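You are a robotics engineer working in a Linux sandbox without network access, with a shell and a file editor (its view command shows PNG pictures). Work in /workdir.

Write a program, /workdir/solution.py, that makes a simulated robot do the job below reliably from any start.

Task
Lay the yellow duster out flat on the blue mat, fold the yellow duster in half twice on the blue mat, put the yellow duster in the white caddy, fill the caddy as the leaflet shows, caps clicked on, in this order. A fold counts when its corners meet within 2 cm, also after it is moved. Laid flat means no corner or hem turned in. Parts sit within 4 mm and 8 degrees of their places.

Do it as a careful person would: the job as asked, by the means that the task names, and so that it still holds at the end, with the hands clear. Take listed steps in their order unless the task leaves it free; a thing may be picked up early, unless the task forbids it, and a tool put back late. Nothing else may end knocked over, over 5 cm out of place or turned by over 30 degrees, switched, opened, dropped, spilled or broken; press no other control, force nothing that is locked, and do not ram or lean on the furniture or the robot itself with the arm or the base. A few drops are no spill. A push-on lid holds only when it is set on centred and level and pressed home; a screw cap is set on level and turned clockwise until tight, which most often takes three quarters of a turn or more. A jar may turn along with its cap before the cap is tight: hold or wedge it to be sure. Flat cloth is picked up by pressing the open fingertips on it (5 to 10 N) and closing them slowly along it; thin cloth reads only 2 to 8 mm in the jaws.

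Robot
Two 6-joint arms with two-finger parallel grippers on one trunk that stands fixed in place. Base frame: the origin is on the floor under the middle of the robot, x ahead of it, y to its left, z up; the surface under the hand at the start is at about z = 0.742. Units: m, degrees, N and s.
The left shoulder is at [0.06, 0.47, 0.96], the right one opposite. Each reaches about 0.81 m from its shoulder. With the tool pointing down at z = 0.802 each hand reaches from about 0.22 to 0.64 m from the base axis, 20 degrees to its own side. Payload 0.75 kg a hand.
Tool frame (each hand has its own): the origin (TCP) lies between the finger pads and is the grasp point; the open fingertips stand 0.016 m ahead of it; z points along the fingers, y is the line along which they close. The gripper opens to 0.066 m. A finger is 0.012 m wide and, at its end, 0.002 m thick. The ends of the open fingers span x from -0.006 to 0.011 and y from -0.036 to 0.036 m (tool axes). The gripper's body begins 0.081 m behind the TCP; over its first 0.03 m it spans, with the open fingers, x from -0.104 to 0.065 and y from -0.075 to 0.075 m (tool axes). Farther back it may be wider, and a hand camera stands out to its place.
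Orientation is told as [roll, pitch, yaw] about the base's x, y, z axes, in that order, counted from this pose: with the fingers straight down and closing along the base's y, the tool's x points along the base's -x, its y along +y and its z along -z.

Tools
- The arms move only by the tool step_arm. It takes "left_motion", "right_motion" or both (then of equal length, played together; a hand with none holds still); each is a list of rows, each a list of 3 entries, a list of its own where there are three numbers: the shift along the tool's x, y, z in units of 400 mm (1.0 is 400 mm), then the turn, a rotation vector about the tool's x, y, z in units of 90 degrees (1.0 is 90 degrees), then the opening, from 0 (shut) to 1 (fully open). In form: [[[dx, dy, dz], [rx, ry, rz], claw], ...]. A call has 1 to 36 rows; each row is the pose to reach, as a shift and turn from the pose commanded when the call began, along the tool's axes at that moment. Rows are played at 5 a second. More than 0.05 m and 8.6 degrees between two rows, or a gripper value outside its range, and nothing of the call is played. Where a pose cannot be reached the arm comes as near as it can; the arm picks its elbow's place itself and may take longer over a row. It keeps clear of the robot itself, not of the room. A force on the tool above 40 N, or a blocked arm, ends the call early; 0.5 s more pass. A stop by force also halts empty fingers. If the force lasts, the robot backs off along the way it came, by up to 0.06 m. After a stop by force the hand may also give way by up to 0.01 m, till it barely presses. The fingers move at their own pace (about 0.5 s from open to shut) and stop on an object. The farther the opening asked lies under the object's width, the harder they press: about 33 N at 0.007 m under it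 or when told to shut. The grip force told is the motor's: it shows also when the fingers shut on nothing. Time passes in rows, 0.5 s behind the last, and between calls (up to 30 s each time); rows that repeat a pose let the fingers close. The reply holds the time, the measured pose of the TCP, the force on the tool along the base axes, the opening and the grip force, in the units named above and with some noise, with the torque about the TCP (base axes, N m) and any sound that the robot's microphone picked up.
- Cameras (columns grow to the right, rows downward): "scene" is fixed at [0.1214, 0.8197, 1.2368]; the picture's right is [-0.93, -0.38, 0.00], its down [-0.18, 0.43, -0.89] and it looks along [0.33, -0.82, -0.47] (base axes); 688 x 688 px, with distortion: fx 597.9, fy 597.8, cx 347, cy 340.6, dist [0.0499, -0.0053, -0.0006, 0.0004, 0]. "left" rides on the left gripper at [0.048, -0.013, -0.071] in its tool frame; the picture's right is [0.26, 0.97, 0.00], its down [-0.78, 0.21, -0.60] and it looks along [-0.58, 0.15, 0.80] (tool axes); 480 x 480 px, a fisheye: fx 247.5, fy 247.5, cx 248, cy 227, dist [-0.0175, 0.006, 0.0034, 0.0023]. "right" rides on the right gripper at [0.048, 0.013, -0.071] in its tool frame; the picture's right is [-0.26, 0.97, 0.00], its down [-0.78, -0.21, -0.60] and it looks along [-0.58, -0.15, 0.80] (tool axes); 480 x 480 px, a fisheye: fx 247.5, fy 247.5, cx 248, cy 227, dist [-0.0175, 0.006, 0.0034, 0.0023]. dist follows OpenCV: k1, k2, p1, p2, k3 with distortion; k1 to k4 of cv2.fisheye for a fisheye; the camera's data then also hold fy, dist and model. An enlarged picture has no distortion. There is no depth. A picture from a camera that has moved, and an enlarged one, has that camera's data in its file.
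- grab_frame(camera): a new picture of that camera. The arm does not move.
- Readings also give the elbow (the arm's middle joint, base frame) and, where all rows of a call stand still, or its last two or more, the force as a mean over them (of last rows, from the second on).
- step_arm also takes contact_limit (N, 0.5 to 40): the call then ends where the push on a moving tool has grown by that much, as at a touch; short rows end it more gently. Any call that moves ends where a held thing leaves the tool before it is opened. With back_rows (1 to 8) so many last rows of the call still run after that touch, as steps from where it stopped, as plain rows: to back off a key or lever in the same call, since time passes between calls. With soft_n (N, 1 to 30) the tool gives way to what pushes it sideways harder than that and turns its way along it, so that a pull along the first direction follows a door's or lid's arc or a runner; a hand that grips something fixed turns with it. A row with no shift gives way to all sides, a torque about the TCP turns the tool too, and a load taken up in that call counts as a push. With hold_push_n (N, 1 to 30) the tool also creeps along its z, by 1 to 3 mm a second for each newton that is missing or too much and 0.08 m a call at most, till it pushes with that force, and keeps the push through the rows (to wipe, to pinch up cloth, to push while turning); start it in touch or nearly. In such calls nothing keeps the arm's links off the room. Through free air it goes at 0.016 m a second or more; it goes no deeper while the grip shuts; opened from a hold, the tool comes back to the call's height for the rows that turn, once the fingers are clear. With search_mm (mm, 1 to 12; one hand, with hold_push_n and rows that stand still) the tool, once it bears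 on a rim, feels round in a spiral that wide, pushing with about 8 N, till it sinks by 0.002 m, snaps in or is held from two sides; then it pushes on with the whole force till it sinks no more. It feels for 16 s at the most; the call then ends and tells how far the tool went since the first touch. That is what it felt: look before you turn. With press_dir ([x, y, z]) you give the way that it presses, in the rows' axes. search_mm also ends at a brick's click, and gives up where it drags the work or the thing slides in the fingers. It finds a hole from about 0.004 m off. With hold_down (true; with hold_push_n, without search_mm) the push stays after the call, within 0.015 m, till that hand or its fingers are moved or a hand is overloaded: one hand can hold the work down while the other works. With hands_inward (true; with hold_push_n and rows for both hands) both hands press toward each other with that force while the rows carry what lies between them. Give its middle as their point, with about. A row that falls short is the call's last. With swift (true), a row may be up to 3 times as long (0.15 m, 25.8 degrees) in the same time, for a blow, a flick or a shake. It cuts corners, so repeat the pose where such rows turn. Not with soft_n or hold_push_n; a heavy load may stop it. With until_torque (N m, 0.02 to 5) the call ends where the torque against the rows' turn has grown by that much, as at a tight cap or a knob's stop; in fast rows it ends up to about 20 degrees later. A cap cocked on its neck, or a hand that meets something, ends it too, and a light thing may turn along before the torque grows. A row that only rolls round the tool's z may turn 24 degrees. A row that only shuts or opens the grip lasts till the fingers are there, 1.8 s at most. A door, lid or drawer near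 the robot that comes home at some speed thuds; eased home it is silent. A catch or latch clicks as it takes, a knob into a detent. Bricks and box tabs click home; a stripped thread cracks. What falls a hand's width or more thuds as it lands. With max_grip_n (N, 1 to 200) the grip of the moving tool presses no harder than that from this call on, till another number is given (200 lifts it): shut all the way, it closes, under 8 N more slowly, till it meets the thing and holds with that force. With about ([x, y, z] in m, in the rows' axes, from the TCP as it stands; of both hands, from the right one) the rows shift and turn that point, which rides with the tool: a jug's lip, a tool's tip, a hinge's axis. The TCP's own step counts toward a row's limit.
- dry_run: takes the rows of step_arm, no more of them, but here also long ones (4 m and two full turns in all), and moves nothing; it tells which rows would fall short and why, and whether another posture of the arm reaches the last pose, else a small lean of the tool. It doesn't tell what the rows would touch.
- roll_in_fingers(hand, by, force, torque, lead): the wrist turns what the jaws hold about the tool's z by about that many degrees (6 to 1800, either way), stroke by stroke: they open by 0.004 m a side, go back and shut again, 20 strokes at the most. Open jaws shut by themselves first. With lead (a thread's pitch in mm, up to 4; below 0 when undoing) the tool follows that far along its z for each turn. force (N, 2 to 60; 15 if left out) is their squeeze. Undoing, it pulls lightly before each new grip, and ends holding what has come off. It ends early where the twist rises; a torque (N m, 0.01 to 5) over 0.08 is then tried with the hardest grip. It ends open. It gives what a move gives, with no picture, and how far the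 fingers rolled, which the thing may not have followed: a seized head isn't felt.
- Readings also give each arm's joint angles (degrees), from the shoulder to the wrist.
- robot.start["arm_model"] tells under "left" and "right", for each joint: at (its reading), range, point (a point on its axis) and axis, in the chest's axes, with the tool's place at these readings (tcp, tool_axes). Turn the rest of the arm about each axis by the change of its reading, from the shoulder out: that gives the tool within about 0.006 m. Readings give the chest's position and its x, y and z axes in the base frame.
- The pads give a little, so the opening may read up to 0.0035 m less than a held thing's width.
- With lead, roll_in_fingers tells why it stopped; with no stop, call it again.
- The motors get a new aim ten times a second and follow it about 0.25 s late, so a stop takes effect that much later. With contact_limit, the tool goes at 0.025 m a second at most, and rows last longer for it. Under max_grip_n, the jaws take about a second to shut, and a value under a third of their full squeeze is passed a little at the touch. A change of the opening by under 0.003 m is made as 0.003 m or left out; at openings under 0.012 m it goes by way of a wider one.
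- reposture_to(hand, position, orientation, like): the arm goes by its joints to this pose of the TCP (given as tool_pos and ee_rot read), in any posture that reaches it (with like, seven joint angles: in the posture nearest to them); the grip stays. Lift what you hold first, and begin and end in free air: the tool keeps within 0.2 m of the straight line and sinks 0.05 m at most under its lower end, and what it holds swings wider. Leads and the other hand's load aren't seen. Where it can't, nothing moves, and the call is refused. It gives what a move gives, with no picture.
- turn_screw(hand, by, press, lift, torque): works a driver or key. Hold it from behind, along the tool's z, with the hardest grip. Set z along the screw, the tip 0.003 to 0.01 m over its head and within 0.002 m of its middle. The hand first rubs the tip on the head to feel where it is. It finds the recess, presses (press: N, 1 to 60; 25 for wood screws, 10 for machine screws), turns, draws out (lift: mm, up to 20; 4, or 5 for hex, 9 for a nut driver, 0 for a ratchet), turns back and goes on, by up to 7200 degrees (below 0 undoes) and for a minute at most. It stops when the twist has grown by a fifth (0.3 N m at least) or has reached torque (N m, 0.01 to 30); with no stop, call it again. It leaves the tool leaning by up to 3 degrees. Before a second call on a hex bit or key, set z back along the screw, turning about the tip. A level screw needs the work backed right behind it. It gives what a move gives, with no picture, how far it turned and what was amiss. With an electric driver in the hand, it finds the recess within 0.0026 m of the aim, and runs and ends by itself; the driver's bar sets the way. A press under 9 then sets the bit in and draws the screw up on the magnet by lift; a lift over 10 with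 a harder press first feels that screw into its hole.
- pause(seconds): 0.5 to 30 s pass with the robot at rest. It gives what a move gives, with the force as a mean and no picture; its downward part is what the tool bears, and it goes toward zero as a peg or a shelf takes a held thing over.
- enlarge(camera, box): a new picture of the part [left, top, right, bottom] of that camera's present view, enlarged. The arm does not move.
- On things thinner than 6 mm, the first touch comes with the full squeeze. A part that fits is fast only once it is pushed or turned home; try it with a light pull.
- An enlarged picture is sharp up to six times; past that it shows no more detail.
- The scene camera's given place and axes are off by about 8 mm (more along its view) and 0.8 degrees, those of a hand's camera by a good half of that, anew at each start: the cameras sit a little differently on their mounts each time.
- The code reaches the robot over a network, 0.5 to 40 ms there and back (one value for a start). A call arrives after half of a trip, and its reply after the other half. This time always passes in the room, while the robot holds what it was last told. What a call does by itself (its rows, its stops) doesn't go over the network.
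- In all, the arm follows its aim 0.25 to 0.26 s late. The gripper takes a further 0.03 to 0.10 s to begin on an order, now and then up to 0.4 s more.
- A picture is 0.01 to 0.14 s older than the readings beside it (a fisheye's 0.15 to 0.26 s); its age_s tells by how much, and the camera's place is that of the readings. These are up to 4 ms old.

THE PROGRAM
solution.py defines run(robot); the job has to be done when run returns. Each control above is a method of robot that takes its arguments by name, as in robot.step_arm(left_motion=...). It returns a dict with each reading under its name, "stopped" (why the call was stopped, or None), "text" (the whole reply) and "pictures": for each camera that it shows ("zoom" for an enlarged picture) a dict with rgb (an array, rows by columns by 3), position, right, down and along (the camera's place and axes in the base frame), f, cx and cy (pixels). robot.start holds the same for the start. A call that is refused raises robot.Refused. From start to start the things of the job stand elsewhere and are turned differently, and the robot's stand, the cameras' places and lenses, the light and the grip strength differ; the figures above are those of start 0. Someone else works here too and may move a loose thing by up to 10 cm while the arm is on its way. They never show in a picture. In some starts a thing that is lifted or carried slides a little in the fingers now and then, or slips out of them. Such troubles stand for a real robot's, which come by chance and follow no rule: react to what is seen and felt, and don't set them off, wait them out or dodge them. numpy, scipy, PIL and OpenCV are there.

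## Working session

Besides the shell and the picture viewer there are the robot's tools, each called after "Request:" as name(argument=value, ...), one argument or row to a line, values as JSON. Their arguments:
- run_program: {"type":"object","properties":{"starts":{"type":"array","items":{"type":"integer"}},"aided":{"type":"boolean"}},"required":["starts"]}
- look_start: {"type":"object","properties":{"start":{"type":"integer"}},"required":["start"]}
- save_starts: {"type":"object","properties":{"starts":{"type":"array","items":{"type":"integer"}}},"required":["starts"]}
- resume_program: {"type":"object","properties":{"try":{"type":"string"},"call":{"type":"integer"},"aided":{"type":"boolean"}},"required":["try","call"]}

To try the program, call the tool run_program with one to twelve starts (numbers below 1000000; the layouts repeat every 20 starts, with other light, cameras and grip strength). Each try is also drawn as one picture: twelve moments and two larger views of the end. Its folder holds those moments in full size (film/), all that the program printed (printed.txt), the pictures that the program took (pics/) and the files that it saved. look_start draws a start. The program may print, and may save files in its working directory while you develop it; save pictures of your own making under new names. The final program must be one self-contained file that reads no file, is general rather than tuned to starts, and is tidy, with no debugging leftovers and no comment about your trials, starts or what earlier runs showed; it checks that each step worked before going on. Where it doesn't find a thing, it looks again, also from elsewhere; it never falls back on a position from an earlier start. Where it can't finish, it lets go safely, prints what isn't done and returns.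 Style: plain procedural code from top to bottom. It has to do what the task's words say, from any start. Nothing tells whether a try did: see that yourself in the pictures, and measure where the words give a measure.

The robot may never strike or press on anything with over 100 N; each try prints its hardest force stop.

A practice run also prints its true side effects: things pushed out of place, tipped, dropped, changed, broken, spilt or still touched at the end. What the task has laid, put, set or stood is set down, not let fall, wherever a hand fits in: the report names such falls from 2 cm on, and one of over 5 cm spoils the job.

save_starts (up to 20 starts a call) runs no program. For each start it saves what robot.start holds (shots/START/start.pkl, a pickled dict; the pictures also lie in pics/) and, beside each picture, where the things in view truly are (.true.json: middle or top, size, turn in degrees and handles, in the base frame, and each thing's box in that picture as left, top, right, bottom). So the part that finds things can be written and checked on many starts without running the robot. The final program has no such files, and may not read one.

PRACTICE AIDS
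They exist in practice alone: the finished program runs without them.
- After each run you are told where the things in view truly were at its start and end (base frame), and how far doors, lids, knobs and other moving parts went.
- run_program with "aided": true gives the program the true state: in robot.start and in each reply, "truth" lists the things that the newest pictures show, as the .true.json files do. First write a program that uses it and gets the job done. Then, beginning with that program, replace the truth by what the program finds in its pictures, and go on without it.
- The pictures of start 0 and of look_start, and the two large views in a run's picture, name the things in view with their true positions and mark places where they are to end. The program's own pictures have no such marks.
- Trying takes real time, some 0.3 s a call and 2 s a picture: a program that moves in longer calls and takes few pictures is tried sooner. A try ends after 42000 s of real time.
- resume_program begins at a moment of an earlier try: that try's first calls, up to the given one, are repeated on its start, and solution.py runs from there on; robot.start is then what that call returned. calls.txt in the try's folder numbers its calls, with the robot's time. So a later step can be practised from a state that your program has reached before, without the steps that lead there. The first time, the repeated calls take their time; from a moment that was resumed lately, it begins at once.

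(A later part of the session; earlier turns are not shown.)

```bash
cd /workdir && cmp solution.py dev/final_068.py && echo same && sed -n 1550,1888p solution.py
```

```text
same
    """The duster's depth and width, so far from its left and near sides."""
    corner, sides = loose_corner(cloth, "left")
    inside = (corner - cloth["outline"]) @ sides.T
    return np.ptp(inside[inside[:, 1] < within, 0]), np.ptp(inside[inside[:, 0] < within, 1])


def read_corner(hand, corner, sides, layers):
    """Look at the loose corners from close by.

    Returns that of the uppermost layer or None, the corner of the angle that holds them all, and those that stand out under it."""
    for near in (corner, corner - 0.025 * sides[0]):
        view = look(hand, box_round(near - 0.016 * sides.sum(0), 0.055))
        at = at_height(near, ground_at(near - 0.03 * sides.sum(0)) + layers * LAYER + 0.002)
        top = top_corner(view, at, sides)
        if top is not None:
            outer, rim = outer_corners(view, at - layers * LAYER / 2 * UP, sides)
            lower = [point for point in outer if norm(point - top) > 0.007]
            return top, rim, sorted(lower, key=lambda point: -point @ sides[0])
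    return None, None, []


def go_over_corners(corners):
    """Take hands over loose corners, from where they see them and can stroke them. Returns their poses, or None."""
    inward = {hand: -unit(sides.sum(0)) for hand, (_, sides) in corners.items()}
    found = pair_poses({h: corner_options(h, corners[h][0], inward[h], 0.026, STROKING, 3, angle_of(inward[h]), [0.03 * inward[h]]) for h in corners})
    hovers = found and {hand: raised((*goal[:2], JAW), 0.06) for hand, goal in found[1].items()}
    if hovers:
        travel({hand: hovers.get(hand, rest_pose(hand)) for hand in HANDS}, hold=1)
    return hovers


def stroke_from(hovers, spots, slides, layers):
    """Go down from where the hands hover, stroke the duster from spots on by so much, and go back."""
    goals = {}
    for hand, spot in spots.items():
        p, R, _ = hovers[hand]
        goals[hand] = tips_at(spot, (p + R @ TIP)[2] - 0.06 + layers * LAYER, R, STROKING)
    move({hand: [raised(goal, 0.04), raised(goal, 0.012)] for hand, goal in goals.items()}, step=0.025)
    stroke(goals, slides)
    move({hand: [goal, hovers[hand]] for hand, goal in lifted_off(goals, 0.03).items()}, step=0.025, hold=1)


def even_out(cloth):
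    """Stroke the corners of the strip's upper layer onto those of the lower one. Returns the middle between them, or None."""
    corners, short = {hand: loose_corner(cloth, hand) for hand in HANDS}, max(0.0, 2 * (extent(cloth)[0] - 0.18))
    hovers = go_over_corners({hand: (corner - short * sides[0], sides) for hand, (corner, sides) in corners.items()})
    below, open_hands = {}, list(HANDS)
    for attempt in range(6 if hovers else 0):
        spots, slides = {}, {}
        for hand in list(open_hands):
            corner, sides = corners[hand]
            top, _, lower = read_corner(hand, corner - (attempt == 0) * short * sides[0], sides, 2)
            if attempt == 0 and lower:
                below[hand] = lower[0]
            if top is not None and hand in below:
                slide = below[hand] + [-0.001 + 0.001 * SIDE[hand], -0.0065 + 0.0015 * SIDE[hand]] - top
                if norm(slide) < 0.0045 + 0.0007 * attempt:
                    open_hands.remove(hand)
                else:
                    spots[hand], slides[hand] = top - (0.016, 0.016, 0.026)[attempt % 3] * sides.sum(0), at_most(slide, 0.04)
        if not open_hands:
            return (below["left"] + below["right"]) / 2
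        if len(below) < 2 or attempt == 5:
            break
        if spots:
            stroke_from(hovers, spots, slides, 2)
    return None


def hem_at(view, near, inward, z):
    """Where the duster begins, at a height, on the line through a point. Seen at a flat angle it looks pale."""
    line, (h, s, _) = near + np.arange(-0.02, 0.02, 0.00025)[:, None] * inward, hsv(view)
    seen = sample(((h > 25) & (h < 90) & (s > 0.2)).astype(np.float32), project(view, np.c_[line, np.full(len(line), z)])[None])[0]
    return line[np.cumsum(0.4 - seen).argmax()]


def margin_at(hand, near, inward):
    """Look at the hem about a point. Returns where the duster begins, and how far its lower layer lies bare there."""
    view = look(hand, box_round(near + 0.01 * inward, 0.045))
    hem = hem_at(view, near, inward, MAT_Z + 0.001)
    edges = edges_at(view, at_height(hem + 0.005 * inward, MAT_Z + 0.004), -inward)
    return hem, max(0.0, (edges[0][0] - hem) @ inward) if edges else 0.0


def press_on_margin(hand, goal, inward):
    """Bring the heels of the leaning fingertips to bear on the bare margin, by sight. Returns the pose that did it."""
    for attempt in range(4):
        press_down({hand: goal}, 7)
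        p, R = pose(hand)
        heels = [p + R @ [HEEL, side * (goal[2] / 2 - 0.004), TIP[2]] for side in (-1, 1)]
        view = look(hand, box_round(heels[0] / 2 + heels[1] / 2, 0.035))
        lack = MARGIN - np.mean([(heel[:2] - hem_at(view, heel[:2], inward, heel[2])) @ inward for heel in heels])
        if -0.002 < lack < 0.0018 or attempt == 3:
            break
        goal = slid(goal, at_most(0.6 * lack * inward, 0.005))
        move({hand: [lifted_off({hand: goal}, 0.012)[hand], raised(goal, 0.025), raised(goal, 0.011)]}, step=0.015)
    move(shifted([hand], {hand: 0.005 * inward}))
    return goal


def press_anew(hand, goal, force):
    """Lift the fingertips off, and bring them to bear at a pose close by."""
    move({hand: [(pose(hand)[0] - 0.016 * goal[1][:, 2],), raised(goal, 0.025), raised(goal, 0.011)]}, step=0.015)
    press_down({hand: goal}, force)


def nip_hems(hand, goal, inward):
    """Pinch the margin; where the pads miss the upper hem, leave the ridge standing and pinch it farther in. Returns the last pose."""
    nip({hand: goal})
    for _ in range(2):
        if width(hand) > 0.0027:
            break
        farther, opening, force = (0.008, 0.018, 4.5) if has_cloth(hand) else (0.003, goal[2], 7)
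        off = (pose(hand)[0] - goal[0])[:2]
        goal = slid((*goal[:2], opening), off + (farther - off @ inward) * inward)
        move(lifted_off({hand: (*goal[:2], 0.0)}, 0.006), step=0.01)
        set_jaws({hand: 0.014})
        press_anew(hand, goal, force)
        nip({hand: goal})
    return goal


def nip_crease(hand, goal, inward):
    """Pinch the crease; where that takes one layer alone, or none, press it flat and set out for a pinch a little farther out, or in."""
    nip({hand: goal})
    if width(hand) > 0.004:
        return goal
    goal = slid(goal, (0.004 if has_cloth(hand) else -0.004) * inward)
    set_jaws({hand: goal[2]}, rows=3)
    press_anew(hand, goal, 7)
    return goal


def second_fold(cloth, hem):
    """Lift the strip by its middle and lay it down toward the caddy.

    At the open side a margin of the lower hem is laid bare: the fingertips pinch that, and the pads take the upper hem with it."""
    far, outer, inner = by_nearness(cloth["corners"])[1], far_hand(), OTHER[far_hand()]
    inward = -loose_corner(cloth, "left")[1][0]
    hem, crease = edge_at(cloth, hem, inward), edge_at(cloth, (far["left"] + far["right"]) / 2 + [0, S["crease aside"]], -inward)

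    def poses():
        ridge = angle_of(inward)
        found = pair_poses({inner: pinch_options(inner, hem + 0.0108 * inward, ridge, 0.044, 20, ridge, tilts=(42, 45)),
                            outer: pinch_options(outer, crease - 0.004 * inward, ridge, 0.044, 20, ridge, tilts=[12])}, 0.04)
        return found and found[1]

    goals = poses()
    if not goals:
        return False
    travel({inner: raised(goals[inner], 0.05), outer: raised(slid(goals[outer], [0.01, SIDE[outer] * 0.17]), 0.13)}, hold=1)
    for attempt in range(4):
        hem, bare = margin_at(inner, hem, inward)
        if bare > 0.022:
            return False
        goals, lack = poses() or goals, MARGIN - bare
        if abs(lack) < 0.0021 or attempt == 3:
            break
        pushing = {inner: raised(slid(goals[inner], (bare + 0.0062) * inward), 2 * LAYER)}
        approach(pushing)
        stroke(pushing, {inner: (lack + 0.0025 * np.sign(lack)) * inward})
        move({inner: [lifted_off(pushing, 0.02)[inner], raised(goals[inner], 0.05)]}, step=0.025, hold=1)
    move({outer: [raised(slid(goals[outer], [0.01, SIDE[outer] * 0.06]), 0.06), raised(goals[outer], 0.05)]})
    approach(goals)
    press_down({outer: goals[outer]}, 7)
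    goals[inner] = nip_hems(inner, press_on_margin(inner, goals[inner], inward), inward)
    if width(inner) > 0.0027:
        goals[outer] = nip_crease(outer, goals[outer], inward)
    if width(inner) <= 0.0027 or not take_up(goals) or not 0.0026 < width(inner) < 0.008:     # it does not hold both hems
        let_go(HANDS)
        return False
    x = (grip_of("left")[0] + grip_of("right")[0])[0] / 2
    end = np.array([x, max(S["mat"][1] - MAT_HALF[1] + 0.035, -0.1) if outer == "right" else 0.0])
    reach = np.sqrt(0.72 ** 2 - (grip_of("right")[0][0] - S["shoulder"]["right"][0]) ** 2) + S["shoulder"]["right"][1]
    return fold_over(np.array([x, min(end[1] + 0.23, reach)]), end, 90 + SIDE[inner] * 90, -0.003, 0.137)


def learn_skew(cloth):
    """A second fold that runs askew deepens the loose end. See which half stands out there, and shift the next pinch against it."""
    excess, (near, far) = extent(cloth, 0.06)[0] - 0.161, by_nearness(cloth["box"])
    sides = np.array([unit(far["left"] - near["left"]), unit(far["left"] - far["right"])])
    if 0.005 < excess < 0.035 and go_over_corners({"left": (far["left"], sides)}):
        view = look("left", box_round(far["left"] - 0.016 * sides.sum(0), 0.055))
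        edges = edges_at(view, at_height(far["left"] - 0.036 * sides[1], MAT_Z + 4 * LAYER + 0.002), sides[0])
        inner = [(edges[-1][0] - point) @ sides[0] for point, _ in edges[:-1]]
        way = any(0.004 < depth < 0.021 for depth in inner) - (len(edges) == 1)
        S["crease aside"] = np.clip(S["crease aside"] + 0.27 * way * min(excess, 0.02), -0.007, 0.012)


def pat_down(hand, hover, tip, outward):
    """Come down aslant on the uppermost corner's tip, so that it lies flat if it stood up, and go back."""
    goal = tips_at(tip - 0.005 * outward, ground_at(tip) + 4 * LAYER + 0.001, hover[1], STROKING)
    way = [raised(slid(goal, -back * outward), height) for back, height in ((0.024, 0.04), (0.02, 0.018), (0.002, 0.005))]
    if not move({hand: [(*hover[:2], STROKING)] + way}, step=0.02):
        move({hand: pressed(hand, goal, 4)}, step=0.008, hold=1)
    move({hand: [lifted_off({hand: goal}, 0.03)[hand], hover]}, step=0.025, hold=1)


def square_up(cloth):
    """Pat the four loose corners down. Tells whether they meet."""
    corner, sides = loose_corner(cloth, "left")
    hovers = go_over_corners({"left": (corner, sides)})
    top, rim, _ = read_corner("left", corner, sides, 4) if hovers else (None, None, [])
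    if top is None or norm(rim - top) > 0.025:
        return False
    pat_down("left", hovers["left"], top, unit(sides.sum(0)))
    top, rim, _ = read_corner("left", corner, sides, 4)
    return top is not None and np.all(sides @ (rim - top) < [0.0135, 0.012])


def sweep_axes(hand, points, inward):
    """The most upright tool axes, closing along inward, that reach all the points; or None."""
    for skew in (0, 7.5, 15, 22.5):
        heading = bearing(hand, points[0]) + wrap(angle_of(inward) + 90 - bearing(hand, points[0]), 180)
        heading += skew * np.sign(wrap(bearing(hand, points[0]) - heading))
        tilt = least_tilt(hand, points, heading, 45, 0.006, 7.5) or least_tilt(hand, points, heading, 45, 0.006)
        if tilt is not None:
            return facing(heading, tilt)
    return None


def sweep_up(hand, edge, inward, R, thick):
    """Pin all four layers with one fingertip, and with the other sweep their edge up against it. Tells whether cloth is held."""
    pin = edge + SWEEP * inward
    along = R[:2, 1] * np.sign(R[:2, 1] @ inward)

    def bearing_pose(opening):
        roll = np.degrees(np.arcsin(thick / max(opening, 3.5 * thick)))
        height = ground_at(edge) + 0.0055 * np.sqrt(1 - R[2, 2] ** 2) - 0.001 + min(thick, opening / 3.5) / 2
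        return tips_at(pin - along * max(opening, 0.006) / 2, height, tipped(R, along, roll), opening)

    first = bearing_pose(SWEEP + 0.008)
    approach({hand: first})
    if not press_down({hand: first}, 8):
        return False
    rows = [slid(bearing_pose(opening), 0.004 * min(1, (k + 1) / 3) * inward) for k, opening in enumerate(np.linspace(first[2], 0.006, 7)[1:])]
    follow({hand: [pressed(hand, row, 8) for row in rows]}, max_grip_n=CLOTH_GRIP)
    set_jaws({hand: 0.0}, hold=1, max_grip_n=CLOTH_GRIP)
    move({hand: tips_at(pin + 0.004 * inward, MAT_Z + 0.03, R, 0.0)}, step=0.015, hold=1)
    return has_cloth(hand)


def put_away(cloth, aside, thick):
    """Take the folded duster up by its right side, so far from the middle of that, and draw it over the caddy's wall into the tray."""
    near, far = by_nearness(cloth["box"])
    centre, inward = cloth["box"].mean(0) + aside * unit(far["right"] - near["right"]), unit(near["left"] - near["right"])
    edge = edge_at(cloth, centre, inward)
    pin, R = edge + SWEEP * inward, sweep_axes("right", [at_height(edge + 0.01 * inward, MAT_Z + z) for z in (0.01, 0.05)], inward)
    if R is None or not sweep_up("right", edge, inward, R, thick):
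        let_go(["right"])
        return False
    back = direction(S["caddy"][2] + 90)
    R = turn_z(wrap(angle_of(back) - angle_of(inward))) @ R
    last = S["caddy"][:2] + ((pin - centre) @ inward - 0.004) * back + aside * direction(S["caddy"][2])
    marks = [(pin - 0.04 * inward, 0.05), (last + 0.17 * back, 0.07), (last + 0.07 * back, 0.07), (last + 0.012 * back, 0.045), (last, 0.02)]
    way = [pointing("right", xy, height, R, back, 0) for xy, height in marks if (pin - xy) @ back > 0.03]
    move({"right": way}, step=0.02)
    held = has_cloth("right")
    let_go(["right"], 0.03)
    return held


def packet_meets(cloth):
    """Look at the loose corners in the tray from outside them, and pat them down again. Tells whether they still meet."""
    corner, sides = loose_corner(cloth, "left")
    for heading in (-45, -30, -15, 0):
        goal = tips_at(corner - 0.012 * sides.sum(0), FLOOR_Z + 0.085, facing(heading), JAW)
        if reachable("right", *goal[:2]):
            break
    travel({"right": goal, "left": rest_pose("left")}, hold=1)
    top, rim, _ = read_corner("right", corner, sides, 4)
    if top is None or norm(rim - top) > 0.02:
        return False
    off_walls = np.clip((top - S["caddy"][:2]) @ turn_z(S["caddy"][2])[:2, :2], 0.022 - TRAY_HALF, TRAY_HALF - 0.022)
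    pat_down("right", goal, caddy_point(off_walls), unit(sides.sum(0)))
    top, rim, _ = read_corner("right", corner, sides, 4)
    return top is not None and norm(rim - top) < 0.014


def measures(cloth, least, most, within=1.0):
    """Tells whether the duster's depth and width lie between two pairs of values. A layer that is off, seen or not, changes them."""
    return np.all(np.less(least, extent(cloth, within)) & np.less(extent(cloth, within), most))


def is_packet(cloth, deepest=0.175):
    return cloth["share"] < 0.3 and measures(cloth, (0.154, 0.154), (deepest, 0.172), 0.06)


def fold_twice(cloth):
    """Fold the flat duster in half, and in half again. Returns what is then seen of it, and what is wrong with it or None."""
    folded, cloth = first_fold(cloth), find_cloth(work_centre())
    if not folded or not measures(cloth, (0.169, 0.3), (0.205, 0.34)):
        return cloth, "the first fold is off the middle" if folded else "the first fold was not made"
    hem, cloth = even_out(cloth), find_cloth(work_centre())
    if hem is None or not measures(cloth, (0.156, 0.3), (0.169, 0.335)):
        return cloth, "the corners of the first fold do not meet"
    folded, cloth = second_fold(cloth, hem), find_cloth(work_centre())
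    if not folded:
        return cloth, "the second fold was not made"
    if cloth["share"] < 0.31:
        learn_skew(cloth)
    if not is_packet(cloth, 0.178):
        return cloth, "the second fold is uneven (%d by %d mm)" % tuple(np.multiply(extent(cloth, 0.06), 1000))
    square, cloth = square_up(cloth), find_cloth(cloth["centre"])
    deepest = 0.17 if S["reply"]["t"] < PATIENCE / 2 else 0.175       # while there is time, a doubtful packet is made anew too
    return cloth, None if square and is_packet(cloth, deepest) else "the four corners do not meet"


def into_tray(cloth):
    """Put the folded duster in the caddy. Returns what is then seen of it, and what is wrong with it or None."""
    find_caddy()
    for aside, layers in ((0.005, 4), (0.012, 2), (-0.004, 2)):
        carried = put_away(cloth, aside, layers * LAYER)
        cloth = find_cloth(S["caddy"][:2] if carried else cloth["centre"], 0.2)
        if not is_packet(cloth):
            return cloth, "the folds shifted as the duster was taken up"
        reach = np.abs((cloth["outline"] - S["caddy"][:2]) @ turn_z(S["caddy"][2])[:2, :2]).max()
        if reach < TRAY_HALF + 0.004:
            return cloth, None if packet_meets(cloth) else "the corners have parted in the tray"
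        if not on_mat(cloth["corners"]):
            break
    return cloth, "the duster did not get into the tray"


def stow_duster(cloth):
    """Lay the duster out, fold it and put it in the caddy. Where a check fails, open it out again and begin anew."""
    toward = unit([1, -0.35])
    while True:
        cloth, flaw = fold_twice(lay_flat(cloth, toward))
        if flaw is None:
            cloth, flaw = into_tray(cloth)
        if flaw is None:
            return
        print("Beginning anew after %d s: %s." % (S["reply"]["t"], flaw))
        toward = direction(135 if cloth["share"] < 0.4 else 180)


# ---------------------------------------------------------------- seeing the parts
```

```bash
cd /workdir && sed -n 2185,2703p solution.py
```

```text
# The usual and the greatest height of the grip on each part, and its force.
HOLD = {"bottle": (0.056, 0.066, 24), "tube": (0.054, 0.066, 24), "brush": (0.042, 0.048, 24), "blower": (0.050, 0.056, 15),
        "bottle cap": (0.019, 0.019, 15), "tube cap": (0.0115, 0.0115, 15)}
WELL_DEPTH = RIM_Z - FLOOR_Z


def clearance(balls, without=()):
    """The least distance from some balls to the parts, the caddy and what is fixed."""
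    local = (balls[:, :2] - S["caddy"][:2]) @ turn_z(S["caddy"][2])[:2, :2]
    beside = np.maximum(np.abs(local - [0.035, 0]) - [0.141, 0.106], 0)
    gaps = [gap(balls, fixed_balls())] + [(off_part(name, place, balls[:, :3]) - balls[:, 3]).min()
                                          for name, place in S["parts"].items() if name not in without]
    return min(gaps + [(norm(np.c_[beside, np.maximum(balls[:, 2] - RIM_Z, 0)]) - balls[:, 3]).min()])


def above_table(goal):
    body = hand_balls(*goal)
    return (body[:, 2] - body[:, 3])[body[:, 3] > 0.022].min() > TABLE_Z + 0.003


def loose_opening(name, play=0.018):
    return min(JAW, 2 * PARTS[name][0] + play)


def grip_pose(name, place, grip):
    """The open hand round a part. A grip is a heading, a lean from the part's axis, and how far toward the fingertips the axis runs."""
    heading, tilt, ahead = grip
    R = rotvec(unit(np.cross(UP, place[1])) * np.arccos(np.clip(place[1][2], -1, 1))) @ facing(heading, tilt)
    return place[0] + HOLD[name][int(ahead > 0.01)] * place[1] - R @ [0.002, 0, ahead], R, loose_opening(name)


def backed(goal, by, up=0.0):
    return goal[0] - by * goal[1][:, 2] + up * UP, goal[1], goal[2]


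def hover_over(name, goal):
    """Drawn back from a grip so far that the fingertips are above the part."""
    return backed(goal, 0.03, max(0.015, PARTS[name][1] - HOLD[name][0] + 0.024 - 0.03 * -goal[1][2, 2]))


def grip_cost(hand, name, place, grip, play=0.018):
    """How awkward a grip on a part in some place is, or None if it cannot be had."""
    goal = grip_pose(name, place, grip)[:2] + (loose_opening(name, play),)
    way = [goal, backed(goal, 0.012, 0.015), hover_over(name, goal), raised(goal, 0.04)]
    if not all(reachable(hand, *point[:2], -0.004) for point in way):
        return None
    clear = min(clearance(fine_balls(*point), [name, CAP_ON.get(name, [None])[0] if place[0][2] > RIM_Z else None]) for point in way)
    if clear < 0.003 or not above_table(goal):
        return None
    strain = (not reachable(hand, *goal[:2], 0.015)) + 4 * (not reachable(hand, *goal[:2], 0.002))
    return 2 * max(0, 1 - clear / 0.016) ** 2 + 0.5 * strain + (wrap(grip[0] - bearing(hand, place[0])) / 80) ** 2


def best_heading(hand, name, place, tilt, ahead, play=0.018, swings=(0, -15, 15, -30, 30, -45, 45, -60, 60, -80, 80)):
    """The cheapest grip with a given lean, as (cost, grip), or None."""
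    best = None
    for swing in swings:
        if best is not None and best[0] <= (swing / 80) ** 2:
            break
        grip = (bearing(hand, place[0]) + swing, tilt, ahead)
        cost = grip_cost(hand, name, place, grip, play)
        if cost is not None and (best is None or cost < best[0]):
            best = cost, grip
    return best


def plan_move(hand, name, targets, play=0.018):
    """How a hand can take a part to one of some places: (cost, grip to take it, place, grip there), or None."""
    best = None
    kinds = [(((tilt - 25) / 30) ** 2 + 100 * (ahead - 0.002), tilt, ahead)
             for tilt in np.arange(5, 66, 5) for ahead in ((0.009,) if name in CAP_ON else (0.002, 0.011))]
    for cost, tilt, ahead in sorted(kinds):
        taking = None if best is not None and best[0] < cost else best_heading(hand, name, S["parts"][name], tilt, ahead)
        for target in targets if taking else []:
            putting = best_heading(hand, name, target, tilt, ahead, play, *([(0, -25, 25)] if len(targets) > 1 else []))
            if putting:
                if best is None or cost + taking[0] + putting[0] < best[0]:
                    best = cost + taking[0] + putting[0], taking[1], target, putting[1]
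                break
    return best


def part_box(name, place, margin=0.012):
    """Points round a part, with a margin."""
    ends = [place[0], place[0] + PARTS[name][1] * place[1]]
    return np.array([end + (PARTS[name][0] + margin) * step for end in ends for step in np.vstack([np.eye(3), -np.eye(3)])])


def refit(name, views, place, spread, axes=np.eye(3), least=0.75):
    """Fit a part in two rounds. Returns its place, or None if it is not about there."""
    for gate, scale in ((0.012, 1.0), (0.004, 0.5)):
        place, share = fit_part(name, views, place, scale * np.array(spread), gate, axes)
    return place if share > least else None


def forget(name):
    S["last seen"][name] = S["parts"].pop(name)[0][:2]


def update(name, place):
    """Enter a part's new place, or forget the old one if there is none. Tells whether there is one."""
    if place is None:
        forget(name)
    else:
        S["parts"][name] = place
    return place is not None


def check_part(hand, name):
    """Measure a standing part anew from close by. Tells whether it is still about there."""
    view = look(hand, part_box(name, S["parts"][name], 0.02))
    return update(name, refit(name, [view], S["parts"][name], (0.006, 0.006, 0.0003, 0, 0, 0)))


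def holds_part(hand, name):
    thinnest = 0.012 if name == "brush" else 1.5 * PARTS[name][0]
    return thinnest < width(hand) < 2 * PARTS[name][0] + 0.004


def take_part(hand, name, grip):
    """Look at a part from close by, and grip it. Returns its place in the tool's frame, or None."""
    travel({hand: hover_over(name, grip_pose(name, S["parts"][name], grip)), OTHER[hand]: rest_pose(OTHER[hand])}, hold=1)
    if not check_part(hand, name):
        return None
    place = S["parts"][name]
    goal = grip_pose(name, place, grip)
    stopped = move({hand: [hover_over(name, goal), backed(goal, 0.012, 0.015), raised(goal, 0.003 if name in CAP_ON else 0)]}, step=0.02)
    if not stopped:
        settle([hand], 0.001, 2, 0 if name in CAP_ON else 0.002)
        if name in CAP_ON:
            move({hand: goal})
        set_jaws({hand: 0.0}, hold=1, max_grip_n=HOLD[name][2])
    if stopped or not holds_part(hand, name):
        release(hand, name)
        forget(name)
        return None
    forget(name)
    p, R = pose(hand)
    return R.T @ (place[0] - p) * [1, 0, 1], unit(R.T @ place[1] * [1, 0, 1])


def release(hand, name, play=0.018):
    """Open the fingers slowly, and draw them back from a part."""
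    S["aim"][hand] = (*S["aim"][hand][:2], width(hand))
    set_jaws({hand: max(width(hand) + 0.004, loose_opening(name, play))}, rows=2)
    move({hand: [backed(S["aim"][hand], 0.012, 0.015), hover_over(name, S["aim"][hand])]}, step=0.02, hold=1)


def held_place(held, tool):
    return tool[0] + tool[1] @ held[0], tool[1] @ held[1]


def pose_for(held, place, R):
    """The pose, with axes near R, in which a held part has some place."""
    axis = R @ held[1]
    R = rotvec(unit(np.cross(axis, place[1])) * np.arccos(np.clip(axis @ place[1], -1, 1))) @ R
    return place[0] - R @ held[0], R, 0.0


def low_way(hand, name, held, goal):
    """Waypoints that take a held part to a pose, as low as clears everything, so that it comes to no harm if it slips."""
    start, ways = S["aim"][hand], []
    turns = [end[0][:2] + radius * direction(a) for end in (start, goal) for radius in (0.07, 0.13) for a in range(0, 360, 45)]
    for height in (0.014, 0.045, 0.07, 0.1, 0.135):
        first, last = [raised(end, max(0.0, TABLE_Z + height - held_place(held, end)[0][2])) for end in (start, goal)]
        for xy in [(first[0][:2] + last[0][:2]) / 2] + turns:
            legs = norm(xy - first[0][:2]), norm(xy - last[0][:2])
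            turn = blend(first, last, legs[0] / (sum(legs) + 1e-6))
            turn = at_height(xy, turn[0][2] + TABLE_Z + height - held_place(held, turn)[0][2]), *turn[1:]
            climb = max(0.0, last[0][2] - turn[0][2])
            ways.append((height + 0.2 * sum(legs) + 2 * climb * legs[1], [first, turn, raised(turn, climb), last]))

    def room(tool):
        skin = rings_of(name, held_place(held, tool), 8).reshape(-1, 3)
        return clearance(np.vstack([np.c_[skin, np.zeros(len(skin))], fine_balls(*tool[:2], width(hand))]))

    least = min(room(start), room(goal)) - 0.001
    for _, way in sorted(ways, key=lambda way: way[0]):
        passed = [blend(a, b, t) for a, b in zip(way, way[1:]) for t in np.linspace(1, 0, int(norm(a[0] - b[0]) / 0.015) + 2)]
        if all(reachable(hand, *tool[:2], -0.004) and room(tool) > min(0.012, least + 0.15 * min(norm(tool[0] - start[0]), norm(tool[0] - goal[0])))
               for tool in passed):
            return way + [goal]
    return [first] + glide(hand, first, last) + [goal]


def carry_part(hand, name, held, goal):
    """Take a held part to a pose. Tells whether it is still held; if not, notes where it was lost."""
    for _ in range(3):
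        if not holds_part(hand, name):
            break
        stopped = move({hand: low_way(hand, name, held, goal)}, step=0.025, hold=1)
        S["last seen"][name] = held_place(held, pose(hand))[0][:2]
        if not stopped:
            return holds_part(hand, name)
    return False


def measure_held(hand, name, held, views, doubt=1.0):
    """How a part sits in the fingers now, or None if it is not there. It may have swivelled between them."""
    p, R = views[0]["tool"]
    spread = doubt * np.array([0.005, 0.001 * len(views), 0.005, 1, 2 if name in CAP_ON else 6, 1])
    for swivel in (0, 15, -15, 30, -30, 45, -45, 60, -60) if holds_part(hand, name) else ():
        place = refit(name, views, held_place(held, (p, R @ rotvec([0, np.radians(swivel), 0]))), spread, R, 0.9 if swivel else 0.75)
        if place is not None:
            return R.T @ (place[0] - p), R.T @ place[1]
    return None


def free_spots(name, near):
    """Places on the mat that are away from the other parts, the nearest to a point first."""
    others = [place[0][:2] for other, place in S["parts"].items() if other != name] + [np.zeros(2)]
    spots = [S["mat"][:2] + [x, y] for x in np.arange(-0.17, 0.16, 0.035) for y in np.arange(-0.17, 0.18, 0.035)]
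    return [(at_height(xy, MAT_Z), UP) for xy in sorted(spots, key=lambda xy: norm(xy - near[:2])) if norm(others - xy).min() > 0.09]


def spots_beside_mat(name, views, avoid):
    """Bare places on the table to the left of the mat that are away from the other parts and from a point."""
    others = [place[0][:2] for other, place in S["parts"].items() if other != name]
    spots = [S["mat"][:2] + [x, MAT_HALF[1] + y] for y in np.arange(0.07, 0.2, 0.02) for x in np.arange(-0.05, 0.26, 0.02)]
    room = [min(norm(np.array(others + [np.zeros(2)]) - xy).min(), norm(avoid - xy) - 0.07, 0.1) for xy in spots]
    bare = [max(sample(colour_mask(view, "plain").astype(np.float32), project(view, box_round(xy, 0.03, TABLE_Z))[None]).mean() for view in views)
            for xy in spots]
    return [(at_height(spots[i], TABLE_Z), UP) for i in np.argsort(np.negative(room), kind="stable") if room[i] > 0.055 and bare[i] > 0.9]


def clear_mat(views, avoid):
    """Stand aside what is on the mat."""
    for name in SHAPES:
        for _ in range(3):
            if name in S["parts"] and not on_mat(S["parts"][name][0][:2], 0.01):
                break
            if name in S["parts"] or search_parts([name]):
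                plan = plan_move("left", name, spots_beside_mat(name, views, avoid)[:25])
                if plan and on_mat(S["parts"][name][0][:2], 0.01):
                    set_down("left", name, plan)


def lower(hand, goal, step=0.004):
    """Go down to a pose, and once more by what friction has held the hand back."""
    stopped = move({hand: goal}, step=step)
    if not stopped and miss(hand)[2] < -0.003:
        settle([hand], tries=1)


def fits(hand, name, goal):
    """Tells whether a hand that holds a part can take a pose."""
    balls = fine_balls(*goal[:2], loose_opening(name, 0.004))
    return reachable(hand, *goal[:2], -0.004) and above_table(goal) and clearance(balls, CAP_ON.get(name, ())) > 0.002


def stand(hand, name, held, choices):
    """Stand a held part in the first that will do of some places, each with tool axes, or of the free ones. Tells whether it stands."""
    for attempt in range(3):
        here, R = held_place(held, pose(hand))[0], pose_for(held, (UP, UP), pose(hand)[1])[1]
        spare = [(place, turn_z(bearing(hand, place[0]) + swing - yaw_of(R)) @ R) for place in free_spots(name, here) for swing in (0, 40, -40)]
        target, R = next(((place, R) for place, R in choices + spare if fits(hand, name, pose_for(held, place, R))), spare[0])
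        if not carry_part(hand, name, held, raised(pose_for(held, target, R), 0.012)):
            continue
        held = measure_held(hand, name, held, [look(hand, part_box(name, held_place(held, pose(hand)), 0.025))]) or held
        goal = pose_for(held, target, R)
        if attempt == 2 or fits(hand, name, goal):
            move({hand: raised(goal, 0.012)}, step=0.01)
            lower(hand, raised(goal, -0.002))
            S["parts"][name] = target
            break
    release(hand, name)
    return name in S["parts"] and check_part(hand, name)


def set_down(hand, name, plan):
    """Take a part and stand it somewhere else. Tells whether it stands there."""
    _, taking, target, putting = plan
    held = take_part(hand, name, taking)
    return held is not None and stand(hand, name, held, [(target, grip_pose(name, target, putting)[1])])


def place_in_caddy(name):
    if name in CAP_ON:
        foot, axis = S["parts"][CAP_ON[name][0]]
        return foot + CAP_ON[name][1] * axis, axis
    return well_floor(name), UP


def side_pose(target):
    """A pose from which the left hand sees a point beside the right one, across that one's own view."""
    heading = bearing("left", target)
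    for distance in np.arange(0.17, 0.6, 0.02):
        R = facing(heading, 45)
        p = target - distance * at_height(direction(heading), -0.4)
        if reachable("left", p, R, 0.01) and arms_gap((p, R, JAW), S["aim"]["right"]) > 0.05 and clearance(hand_balls(p, R, JAW)) > 0.02:
            return p, R, JAW
    return rest_pose("left")


def well_in_view(name, view):
    """The place of a well's floor as a picture shows it, or None. The right hand's pictures keep track of the caddy."""
    caddy, score = fit_caddy([view], S["caddy"], WELLS, [(0.002, 6, 0, 0), (0.001, 2, 2, 1), (0.0005, 2, 1, 1)])
    foot = at_height(caddy[:2] + turn_z(caddy[2])[:2, :2] @ [WELL_ROW, WELLS[name][0]], caddy[3] - WELL_DEPTH)
    if score > 2.5 and view["camera"] == "right":
        shift_caddy(caddy)
    return (foot, UP) if score > 2.5 else None


def sight(name, held, doubt):
    """Look at the part in the right hand, and at what it goes into or onto, with both hands' cameras.

    Returns how it is held and the place it has to go to; each is None if it is not seen. The left camera alone can only confirm that place."""
    place = held_place(held, pose("right"))
    below, height = CAP_ON.get(name, (None, 0))
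    box = np.vstack([part_box(name, place), part_box(below, S["parts"][below]) if below else box_round(well_floor(name), 0.045, RIM_Z)])
    views = [look(hand, box) for hand in ("right", "left")]
    if below:
        S["parts"][name] = place
        found = [refit(below, [view], S["parts"][below], (0.004, 0.004, 0.0015, 0.7, 0.7, 0)) for view in views]
        S["parts"][below] = (at_height(found[0][0] + height * found[0][1], FLOOR_Z), UP) if found[0] else S["parts"][below]
        del S["parts"][name]
    else:
        found = [well_in_view(name, view) for view in views]
    targets = [there and (there[0] + height * there[1], UP) for there in found]
    if all(targets):
        S["side shift"] = targets[0][0] - targets[1][0]
    elif targets[1] and norm(targets[1][0] + S["side shift"] - place_in_caddy(name)[0]) < 0.005:
        targets[0] = place_in_caddy(name)
    views[1]["p"] = views[1]["p"] + S["side shift"]
    return measure_held("right", name, held, views, doubt), targets[0]


def way_in(name, held, R):
    """Steps into a part's place, each a shift from there and an axis.

    A part dips one edge of its foot past the rim, moves up to the wall on that side, and straightens as it goes down."""
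    mouth = PARTS[CAP_ON[name][0]][1] - CAP_ON[name][1] if name in CAP_ON else WELL_DEPTH
    if name == "bottle cap":
        return [((mouth + 0.006) * UP, UP), (-0.001 * UP, UP)]
    for lean, side in ((18, -1), (18, 1), (13, -1), (13, 1), (8, -1), (8, 1), (0, 1)):
        slant = side * np.tan(np.radians(lean)) * at_height(direction(yaw_of(R)), 0)
        way = [(aside * (-slant if name in CAP_ON else slant) + (mouth + height) * UP, unit(UP + share * slant))
               for aside, height, share in ((-0.007, PARTS[name][0] * norm(slant) + 0.005, 1), (-0.007, -0.001, 1), (0.006, -0.002, 1),
                                            (0.005, -0.006, 0.5), (0.002, -0.011, 0))]
        if all(fits("right", name, step_pose(held, place_in_caddy(name), step, R)) for step in way):
            break
    return way


def step_pose(held, target, step, R):
    return pose_for(held, (target[0] + step[0], step[1]), R)


def line_up(name, held, R):
    """Bring the held part to the start of its way in. Returns how it is held, its place or None, and the way."""
    for attempt in range(3):
        now, target = sight(name, held, 0.5 if attempt else 1.0)
        held = now or held
        way = way_in(name, held, R)
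        if now is None or target is None or not fits("right", name, pose_for(held, target, R)):
            return held, None, way
        off = held_place(held, pose("right"))[0] - target[0] - way[0][0]
        if norm(off[:2]) < 0.0018 and abs(off[2]) < 0.004:
            break
        goal = step_pose(held, target, way[0], R)
        if abs(off[2]) > 0.004 or attempt == 0:
            move({"right": [raised(goal, max(0, off[2])), goal]}, step=0.005, turn=4)
        S["aim"]["right"] = goal
        settle(["right"], 0.0008, 3, 0.002)
    return held, target, way


def enter(name, held, target, way, R):
    """Follow the way in, and go down to the floor of the well. Tells whether nothing held the hand up."""
    for steps in filter(len, (way[1:3], way[3:])):
        stopped = move({"right": [step_pose(held, target, step, R) for step in steps]}, step=0.003, turn=3)
    if stopped or miss("right")[2] < -0.0058:
        return False
    if name in WELLS:
        target = well_in_view(name, look("right", box_round(well_floor(name), 0.08, RIM_Z))) or target
        lower("right", raised(pose_for(held, target, R), -0.001), 0.006)
    return miss("right")[2] > -0.009 and holds_part("right", name)


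def seen_in_place(name):
    """Measure a part anew where it has been put. Tells whether it is there."""
    views = [look(hand, part_box(name, S["parts"][name], 0.02)) for hand in HANDS]
    views[0]["p"] = views[0]["p"] + S["side shift"]
    return update(name, refit(name, views, S["parts"][name], (0.002, 0.002, 0.0005, 0, 0, 0), least=0.65))


def bring(name, plan):
    """Take a part to its place in the caddy; if that fails, stand it back on the mat. Tells whether it is seen in its place."""
    _, taking, target, putting = plan
    held, R = take_part("right", name, taking), grip_pose(name, target, putting)[1]
    if held is None:
        return False
    for _ in range(3):
        start = step_pose(held, place_in_caddy(name), way_in(name, held, R)[0], R)
        if not fits("right", name, start) or not carry_part("right", name, held, raised(start, 0.011)):
            break
        travel({"left": side_pose(held_place(held, start)[0])}, hold=1)
        held, target, way = line_up(name, held, R)
        if target is None:
            break
        if enter(name, held, target, way, R):
            S["parts"][name] = place_in_caddy(name)
            release("right", name, 0.012)
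            return seen_in_place(name)
        move({"right": raised(step_pose(held, target, (way[0][0], UP), R), 0.011)}, step=0.01)
    travel({"left": rest_pose("left")})
    stand("right", name, held, [])
    find_caddy()
    return False


def push(goal, firm):
    """Bear down on a cap with the right hand, step by step and at last firmly, till it clicks."""
    clicks, outward = S["clicks"], direction(yaw_of(goal[1]))
    for force in (10, 18, 26, 33, 40, 46):
        aim = slid(goal, 0.00006 * force * outward)
        stopped = move({"right": pressed("right", aim, force)}, step=0.004)
        if stopped or S["clicks"] > clicks or (goal[0] - pose("right")[0])[2] > 0.01:
            return
        if norm(S["reply"]["right_force"]) > 31:
            break
    follow({"right": [pressed("right", aim, force + firm)]}, hold=1)


def press_cap(name, clicks):
    """Press a seated cap home. Tells whether a click has been heard since there were so many.

    A cap that is pushed off its middle cocks and jams, so the fingertips stand a little apart and as flat on it as the reach allows."""
    for firm, farther in ((15, 0), (22, 0.0025), (32, -0.002), (32, 0.0045), (40, 0)):
        if S["clicks"] > clicks:
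            break
        top = S["parts"][name][0] + (PARTS[name][1] + 0.002) * UP
        heading = bearing("right", top)
        tilt = least_tilt("right", [top, top + 0.025 * UP], heading, 60, 0.004)
        R = facing(heading, 45 if tilt is None else tilt)
        goal = top - R @ [np.interp(R[2, 0], [-0.13, 0], [HEEL + 0.001, TIP[0] + 0.001]) + farther, 0, TIP[2]], R, 0.008
        move({"right": raised(goal, 0.025)}, step=0.015)
        for _ in range(5):
            if width("right") > goal[2] + 0.002:
                set_jaws({"right": goal[2]}, hold=1)
        move({"right": raised(goal, 0.006)}, step=0.015)
        settle(["right"], 0.001, 3, 0.002)
        push(goal, firm)
        move({"right": [goal, raised(goal, 0.025)]}, step=0.01)
        move({"right": (pulled_in("right", backed(goal, 0.035, 0.015)[0], R), R, JAW)}, step=0.02, hold=2)
        if S["clicks"] == clicks and not seen_in_place(name):
            break
    return S["clicks"] > clicks


def hand_over(name):
    """Let the left hand stand a part where the right one reaches it, or first whatever is in its way."""
    shoulder, there = S["shoulder"]["right"][:2], S["parts"][name][0]
    reach = np.clip(norm(caddy_point([WELL_ROW, 0.08]) - shoulder), 0.56, 0.66)
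    near = [other for other, place in S["parts"].items() if other not in S["stowed"] and norm(place[0] - there) < 0.15]
    for other in sorted(near, key=lambda other: norm(S["parts"][other][0] - there)):
        spots = [place for place in free_spots(other, S["parts"][other][0]) if abs(norm(place[0][:2] - shoulder) - reach) < 0.05]
        plan = plan_move("left", other, spots) if other == name or ground_at(S["parts"][other][0]) < MAT_Z else None
        if plan:
            set_down("left", other, plan)
            return
    forget(name)


def stow(name):
    """Put one part in its place in the caddy. Tells whether it is there."""
    for attempt in range(8):
        missing = [other for other in SHAPES if other not in S["parts"] and (other == name or attempt == 1)]
        if missing and not search_parts(missing) and name not in S["parts"]:
            return False
        plan, clicks = plan_move("right", name, [place_in_caddy(name)], 0.012), S["clicks"]
        if plan is None:
            hand_over(name)
        elif bring(name, plan):
            if name in WELLS or press_cap(name, clicks):
                return True
            if name in S["parts"]:
                return False
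    return False


def fill_caddy():
    """Stand the parts in their wells and put the caps on, in the leaflet's order."""
    for name in SHAPES:
        if not stow(name):
            raise GiveUp("the %s is not in its place" % name)
        S["stowed"].add(name)


# ---------------------------------------------------------------- the job


def withdraw():
    """Set down what a hand may still hold, and take both hands clear."""
    for hand in HANDS:
        if S["aim"][hand][2] == 0 and width(hand) > 0.0008:
            move({hand: (at_height(pose(hand)[0], MAT_Z + 0.015),)}, step=0.01, contact_limit=10)
            let_go([hand], JAW)
    travel({hand: rest_pose(hand) for hand in HANDS})


def run(robot):
    begin(robot)
    try:
        views = calibrate()
        heap = describe_cloth(views) or find_cloth(S["mat"][:2])
        find_caddy()
        search_parts(list(SHAPES))
        clear_mat(views, heap["centre"])
        stow_duster(find_cloth(heap["centre"]))
        S["duster stowed"] = True
        find_caddy()
        fill_caddy()
        print("The folded duster and the kit are in the caddy.")
    except (GiveUp, robot.Refused) as trouble:
        left = ["duster"] * ("duster stowed" not in S) + [name for name in SHAPES if name not in S["stowed"]]
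        print("Stopped: %s. Not in place: %s." % (trouble, ", ".join(left)))
    withdraw()
```

```bash
cd /workdir && ls -t dev | head -30; ls -d 06[0-9]* */06[0-9]* 2>/dev/null | tr '\n' ' '; echo; sed -n 936,1008p solution.py; grep -l tray68 dev/*.py
```

```text
tested_068.py
src_068
final_068.py
sol.py
t8.py
t7.py
t6.py
stat56.py
stat55.py
stat54.py
final_067.py
src_067
smoke.py
e22.py
src_065b
t5.py
locate_out.pkl
t4.py
run_locate.py
t3.py
t2.py
locate_cases.pkl
mk_locate.py
bench_locate.py
t1.py
e21.py
stat53.py
stat52.py
stat51.py
show65.py
runs/060_start5537 runs/061_start5560 runs/061_start5561 runs/061_start5562 runs/061_start5563 runs/061_start5564 runs/061_start5566 runs/061_start5568 runs/061_start5569 runs/061_start5572 runs/061_start5574 runs/061_start5577 runs/061_start5578 runs/062_start5581 runs/062_start5583 runs/062_start5585 runs/062_start5587 runs/062_start5590 runs/062_start5591 runs/062_start5593 runs/062_start5595 runs/062_start5596 runs/062_start5597 runs/062_start5598 runs/062_start5599 runs/063_start5601 runs/063_start5602 runs/063_start5603 runs/063_start5605 runs/063_start5609 runs/063_start5612 runs/063_start5618 runs/063_start5621 runs/063_start5622 runs/063_start5625 runs/063_start5632 runs/063_start5638 runs/064_start5640 runs/064_start5641 runs/064_start5642 runs/064_start5643 runs/064_start5645 runs/064_start5648 runs/064_start5652 runs/064_start5657 runs/064_start5658 runs/064_start5659 runs/064_start5661 runs/064_start5665 runs/065_start5641 runs/065_start5662 runs/065_start5663 runs/065_start5666 runs/065_start5668 runs/065_start5669 runs/065_start5671 runs/065_start5672 runs/065_start5674 runs/065_start5675 runs/065_start5677 runs/065_start5679 runs/066_start5641 runs/066_start5643 runs/066_start5648 runs/066_start5658 runs/066_start5659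 runs/066_start5661 runs/066_start5662 runs/066_start5663 runs/066_start5664 runs/066_start5671 runs/066_start5674 runs/066_start5677 runs/067_start5680 runs/067_start5681 runs/067_start5682 runs/067_start5683 runs/067_start5684 runs/067_start5685 runs/067_start5686 runs/067_start5687 runs/067_start5688 runs/067_start5689 runs/067_start5694 runs/067_start5698 runs/068_start5702 runs/068_start5708 runs/068_start5709 runs/068_start5710 runs/068_start5711 runs/068_start5712 runs/068_start5713 runs/068_start5715 runs/068_start5716 runs/068_start5717 runs/068_start5718 runs/068_start5719 


def cloth_light(view):
    """The logarithm of the duster's brightness, far less beside it; where fingers are in the way; and where the duster is."""
    if "light" not in view:
        light, seen = np.log(view["rgb"][..., :2].astype(np.float32).mean(2) + 5), cloth_mask(view)
        view["light"] = np.dstack([np.where(seen, light, light - 0.6), grow(finger_mask(view), 14), seen]).astype(np.float32)
    return view["light"]


def edges_at(view, at, outward):
    """The edges that are met on the way out through a point, each as a point and a direction. The last is the outline.

    The edge of a layer that lies on another shows as a thin dark line."""
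    along = np.array([-outward[1], outward[0], 0])
    out, across, slopes = np.arange(-0.045, 0.06, 0.0005), np.arange(-0.011, 0.0111, 0.001), np.arange(-0.3, 0.31, 0.05)
    outward, drops = at_height(outward, 0), []
    for slope in slopes:
        points = at + (out[:, None] + slope * across)[..., None] * outward + across[:, None] * along
        light, hidden, seen = cv2.split(sample(cloth_light(view), project(view, points), 1))
        light = ndimage.gaussian_filter1d(ndimage.uniform_filter1d(light, 5, axis=1), 1.0, axis=0)
        lines = ndimage.grey_closing(light, size=(13, 1)) - light
        steps = np.roll(light, 2, 0) - np.roll(light, -2, 0) - 0.15
        drops.append(np.median(np.maximum(lines, steps) * (ndimage.maximum_filter(hidden, 7) < 0.5), axis=1)[:-2])
    drop = np.max(drops, axis=0)
    drop[:6] = 0
    last = np.flatnonzero((seen[:, len(across) // 2] > 0.5) & (hidden[:, len(across) // 2] < 0.5))
    peaks = signal.find_peaks(drop, 0.04, distance=5, prominence=0.025)[0]
    return [((at + out[i] * outward)[:2], unit(along + slopes[np.array(drops)[:, i - 1:i + 2].sum(1).argmax()] * outward)[:2])
            for i in peaks if len(last) and i < last[-1] + 4]


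def top_corner(view, near, sides):
    """The corner of the uppermost layer, looked for about a point; sides are the two outward directions there."""
    corner = near[:2] - 0.02 * (sides[0] + sides[1])
    edges = [(corner, sides[1]), (corner, sides[0])]
    for i in (0, 1, 0, 1):
        found = edges_at(view, at_height(corner - 0.014 * sides[1 - i], near[2]), sides[i])
        if not found:
            return None
        edges[i] = found[0]
        (p, a), (q, b) = edges
        corner = p + a * cross(q - p, b) / cross(a, b)
    return corner


def outer_corners(view, near, sides):
    """The corners of the duster's outline about a point that point out between two directions, and the corner of the angle that just holds them."""
    steps = np.arange(-0.06, 0.04, 0.0005)
    plan = near[:2] + steps[:, None, None] * sides[0] + steps[:, None] * sides[1]
    pixels = project(view, np.dstack([plan, np.full(plan.shape[:2], near[2])]))
    seen, hidden = sample(cloth_mask(view).astype(np.float32), pixels) > 0.5, sample(cloth_light(view), pixels, 1)[..., 1] > 0.5
    contours = cv2.findContours(seen.astype(np.uint8), cv2.RETR_EXTERNAL, cv2.CHAIN_APPROX_NONE)[0]
    if not contours:
        return [], near[:2]
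    cells = max(contours, key=len)[:, 0]
    reach = ndimage.gaussian_filter1d(cells.sum(1).astype(float), 1, mode="wrap")
    peaks = signal.find_peaks(np.roll(reach, -reach.argmin()), prominence=4)[0] + reach.argmin()
    close = cells[np.abs(cells - cells[reach.argmax()]).max(1) < 70]
    return ([plan[row, column] for column, row in cells[peaks % len(cells)] if min(row, column) > 10 and not hidden[row, column]],
            plan[close[:, 1].max(), close[:, 0].max()])


def on_mat(points, margin=0.0):
    return (np.abs((points - S["mat"][:2]) @ turn_z(S["mat"][2])[:2, :2]) < MAT_HALF - margin).all()


def ground_at(xy):
    """The height of what a thing lies or stands on there."""
    if "caddy" in S and np.abs((xy[:2] - S["caddy"][:2]) @ turn_z(S["caddy"][2])[:2, :2]).max() < TRAY_HALF:
        return FLOOR_Z
    return MAT_Z if on_mat(xy[:2]) else TABLE_Z
```

```bash
cd /workdir && cat dev/t8.py; echo -----; cat dev/stat56.py; echo -----; cat dev/t7.py | head -60; echo ----; ls runs/068_start5710; ls runs/068_start5710/pics | tail -5; cat runs/068_start5710/printed.txt
```

```text
import sys,glob,pickle; sys.path.insert(0,'/workdir/dev')
import sol; from sol import *
sol.dbg=lambda *a:None
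seen=set()
for d in sorted(glob.glob('runs/06[1-4]_*'),reverse=True):
    lay=int(d[-4:])%20
    if lay in seen: continue
    log,vs=load_run(d[5:]); load_truth(log); S['parts']={}; true_parts()
    for f in sorted(glob.glob(d+'/cloth_*.pkl'))[:1]:
        c=pickle.load(open(f,'rb'))
        if c['tag']!='fetch': continue
        seen.add(lay)
        n=int(f[-8:-4]); g=[e for e in log if e['n']>n+3][0]['aim']['left']; S['aim']['left']=g
        P=np.array([p[0][:2] for p in S['parts'].values()]); here,yaw=grip_of('left'); clear=roomy(here); hand='left'
        way=[g]+[holding(hand, here + share * (clear - here), h, yaw + t * wrap(bearing(hand, clear) - yaw), 35 * t) for h, share, t in ((0.15, 0.7, 0.2), (0.3, 1, 0.6), (0.5, 1, 1))]
        c0=work_centre(); start=np.array([max(c0[0]-.15,S['mat'][0]-.18),c0[1]-.14]); way.append(holding(hand,start,.44,bearing(hand,start),35))
        ps=[blend(a,b,t) for a,b in zip(way,way[1:]) for t in np.linspace(0,1,8)]
        q=np.degrees([inverse(hand,*p[:2]) for p in ps])
        old=[g]+[holding(hand, here, h, yaw + t * wrap(bearing(hand, here) - yaw), 35 * t) for h, t in ((0.15, 0.2), (0.3, 0.6), (0.5, 1))]+way[-1:]
        qo=np.degrees([inverse(hand,*blend(a,b,t)[:2]) for a,b in zip(old,old[1:]) for t in np.linspace(0,1,8)])
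        if q[:,4].min()<15: print(lay,'new',q[::2,4].round().astype(int),'old',qo[::2,4].round().astype(int))
-----
import glob,pickle,sys,numpy as np
TN=['screen mist bottle','swab tube','lens brush','air blower','bottle cap','tube cap']
n=0
for f in sorted(glob.glob('runs/04[1-5]*/log.pkl')+glob.glob('runs/06[0-4]*/log.pkl')):
    try: log,st=pickle.load(open(f,'rb'))
    except Exception as e: print(f,e); continue
    first={};told=set();heap=None
    for e in log:
        for t in e.get('truth') or []:
            if t['name']=='yellow duster' and heap is None: heap=t
            if t['name'] in TN:
                c=np.array(t['centre']); first.setdefault(t['name'],c)
                if t['name'] not in told and ((t.get('tilt') or 0)>40 or np.linalg.norm(c-first[t['name']])>0.015):
                    told.add(t['name']); print(f[5:18],t['name'],'t',round(e['t']),'tilt',t.get('tilt'),first[t['name']],c)
    n+=bool(first)
print(n)
-----
import sys,glob,pickle; sys.path.insert(0,'/workdir/dev')
import sol; from sol import *
sol.dbg=lambda *a:None
seen=set()
for d in sorted(glob.glob('runs/06[1-4]_*'),reverse=True):
    lay=int(d[-4:])%20
    if lay in seen: continue
    log,vs=load_run(d[5:]); load_truth(log); S['parts']={}; true_parts()
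    for f in sorted(glob.glob(d+'/cloth_*.pkl'))[:1]:
        c=pickle.load(open(f,'rb'))
        if c['tag']!='fetch': continue
        seen.add(lay)
        n=int(f[-8:-4]); g=[e for e in log if e['n']>n+3][0]['aim']['left']; S['aim']['left']=g
        P=np.array([p[0][:2] for p in S['parts'].values()]); here,yaw=grip_of('left'); clear=roomy(here); hand='left'
        way=[g]+[holding(hand, here + share * (clear - here), h, yaw + t * wrap(bearing(hand, clear) - yaw), 35 * t) for h, share, t in ((0.15, 0.7, 0.2), (0.3, 1, 0.6), (0.5, 1, 1))]
        c0=work_centre(); start=np.array([max(c0[0]-.15,S['mat'][0]-.18),c0[1]-.14]); way.append(holding(hand,start,.44,bearing(hand,start),35))
        ps=[blend(a,b,t) for a,b in zip(way,way[1:]) for t in np.linspace(0,1,8)]
        q=np.degrees([inverse(hand,*p[:2]) for p in ps])
        # the pat in the tray
        out=[]
        for local in ([-.085,.085],[-.07,.06]):
            corner=caddy_point(local); o=unit(np.array([-1.,1]))
            for heading in (-45,-30,-15,0):
                hv=tips_at(corner-0.017*o,FLOOR_Z+.085,facing(heading),JAW)
                if reachable('right',*hv[:2]): break
            goal=tips_at(corner-.005*o,FLOOR_Z+.0062,hv[1],STROKING); b=fine_balls(*goal); low=b[b[:,2]-b[:,3]<RIM_Z+.004]
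            wall=TRAY_HALF-(np.abs((low[:,:2]-S['caddy'][:2])@turn_z(S['caddy'][2])[:2,:2]).max(1)+low[:,3]).max()
            out.append((heading,bool(reachable('right',*goal[:2])),round(wall*1000),round(gap(b,fixed_balls())*1000),round(arms_gap(rest_pose('left'),goal)*1000)))
        print(lay,(clear-here).round(2),'room',norm(P-here).min().round(2),norm(P-clear).min().round(2),'reach',all(reachable(hand,*p[:2]) for p in ps),'q5',q[:,4].min().round(),q[:,4].max().round(),'gap',min(gap(fine_balls(*p[:2],0),obstacles()) for p in ps).round(3),out)
----
calls.txt
film
film.png
pics
printed.txt
solution.py
816_zoom.png
821_zoom.json
821_zoom.png
822_zoom.json
822_zoom.png
Beginning anew after 295 s: the second fold was not made.
The folded duster and the kit are in the caddy.
```

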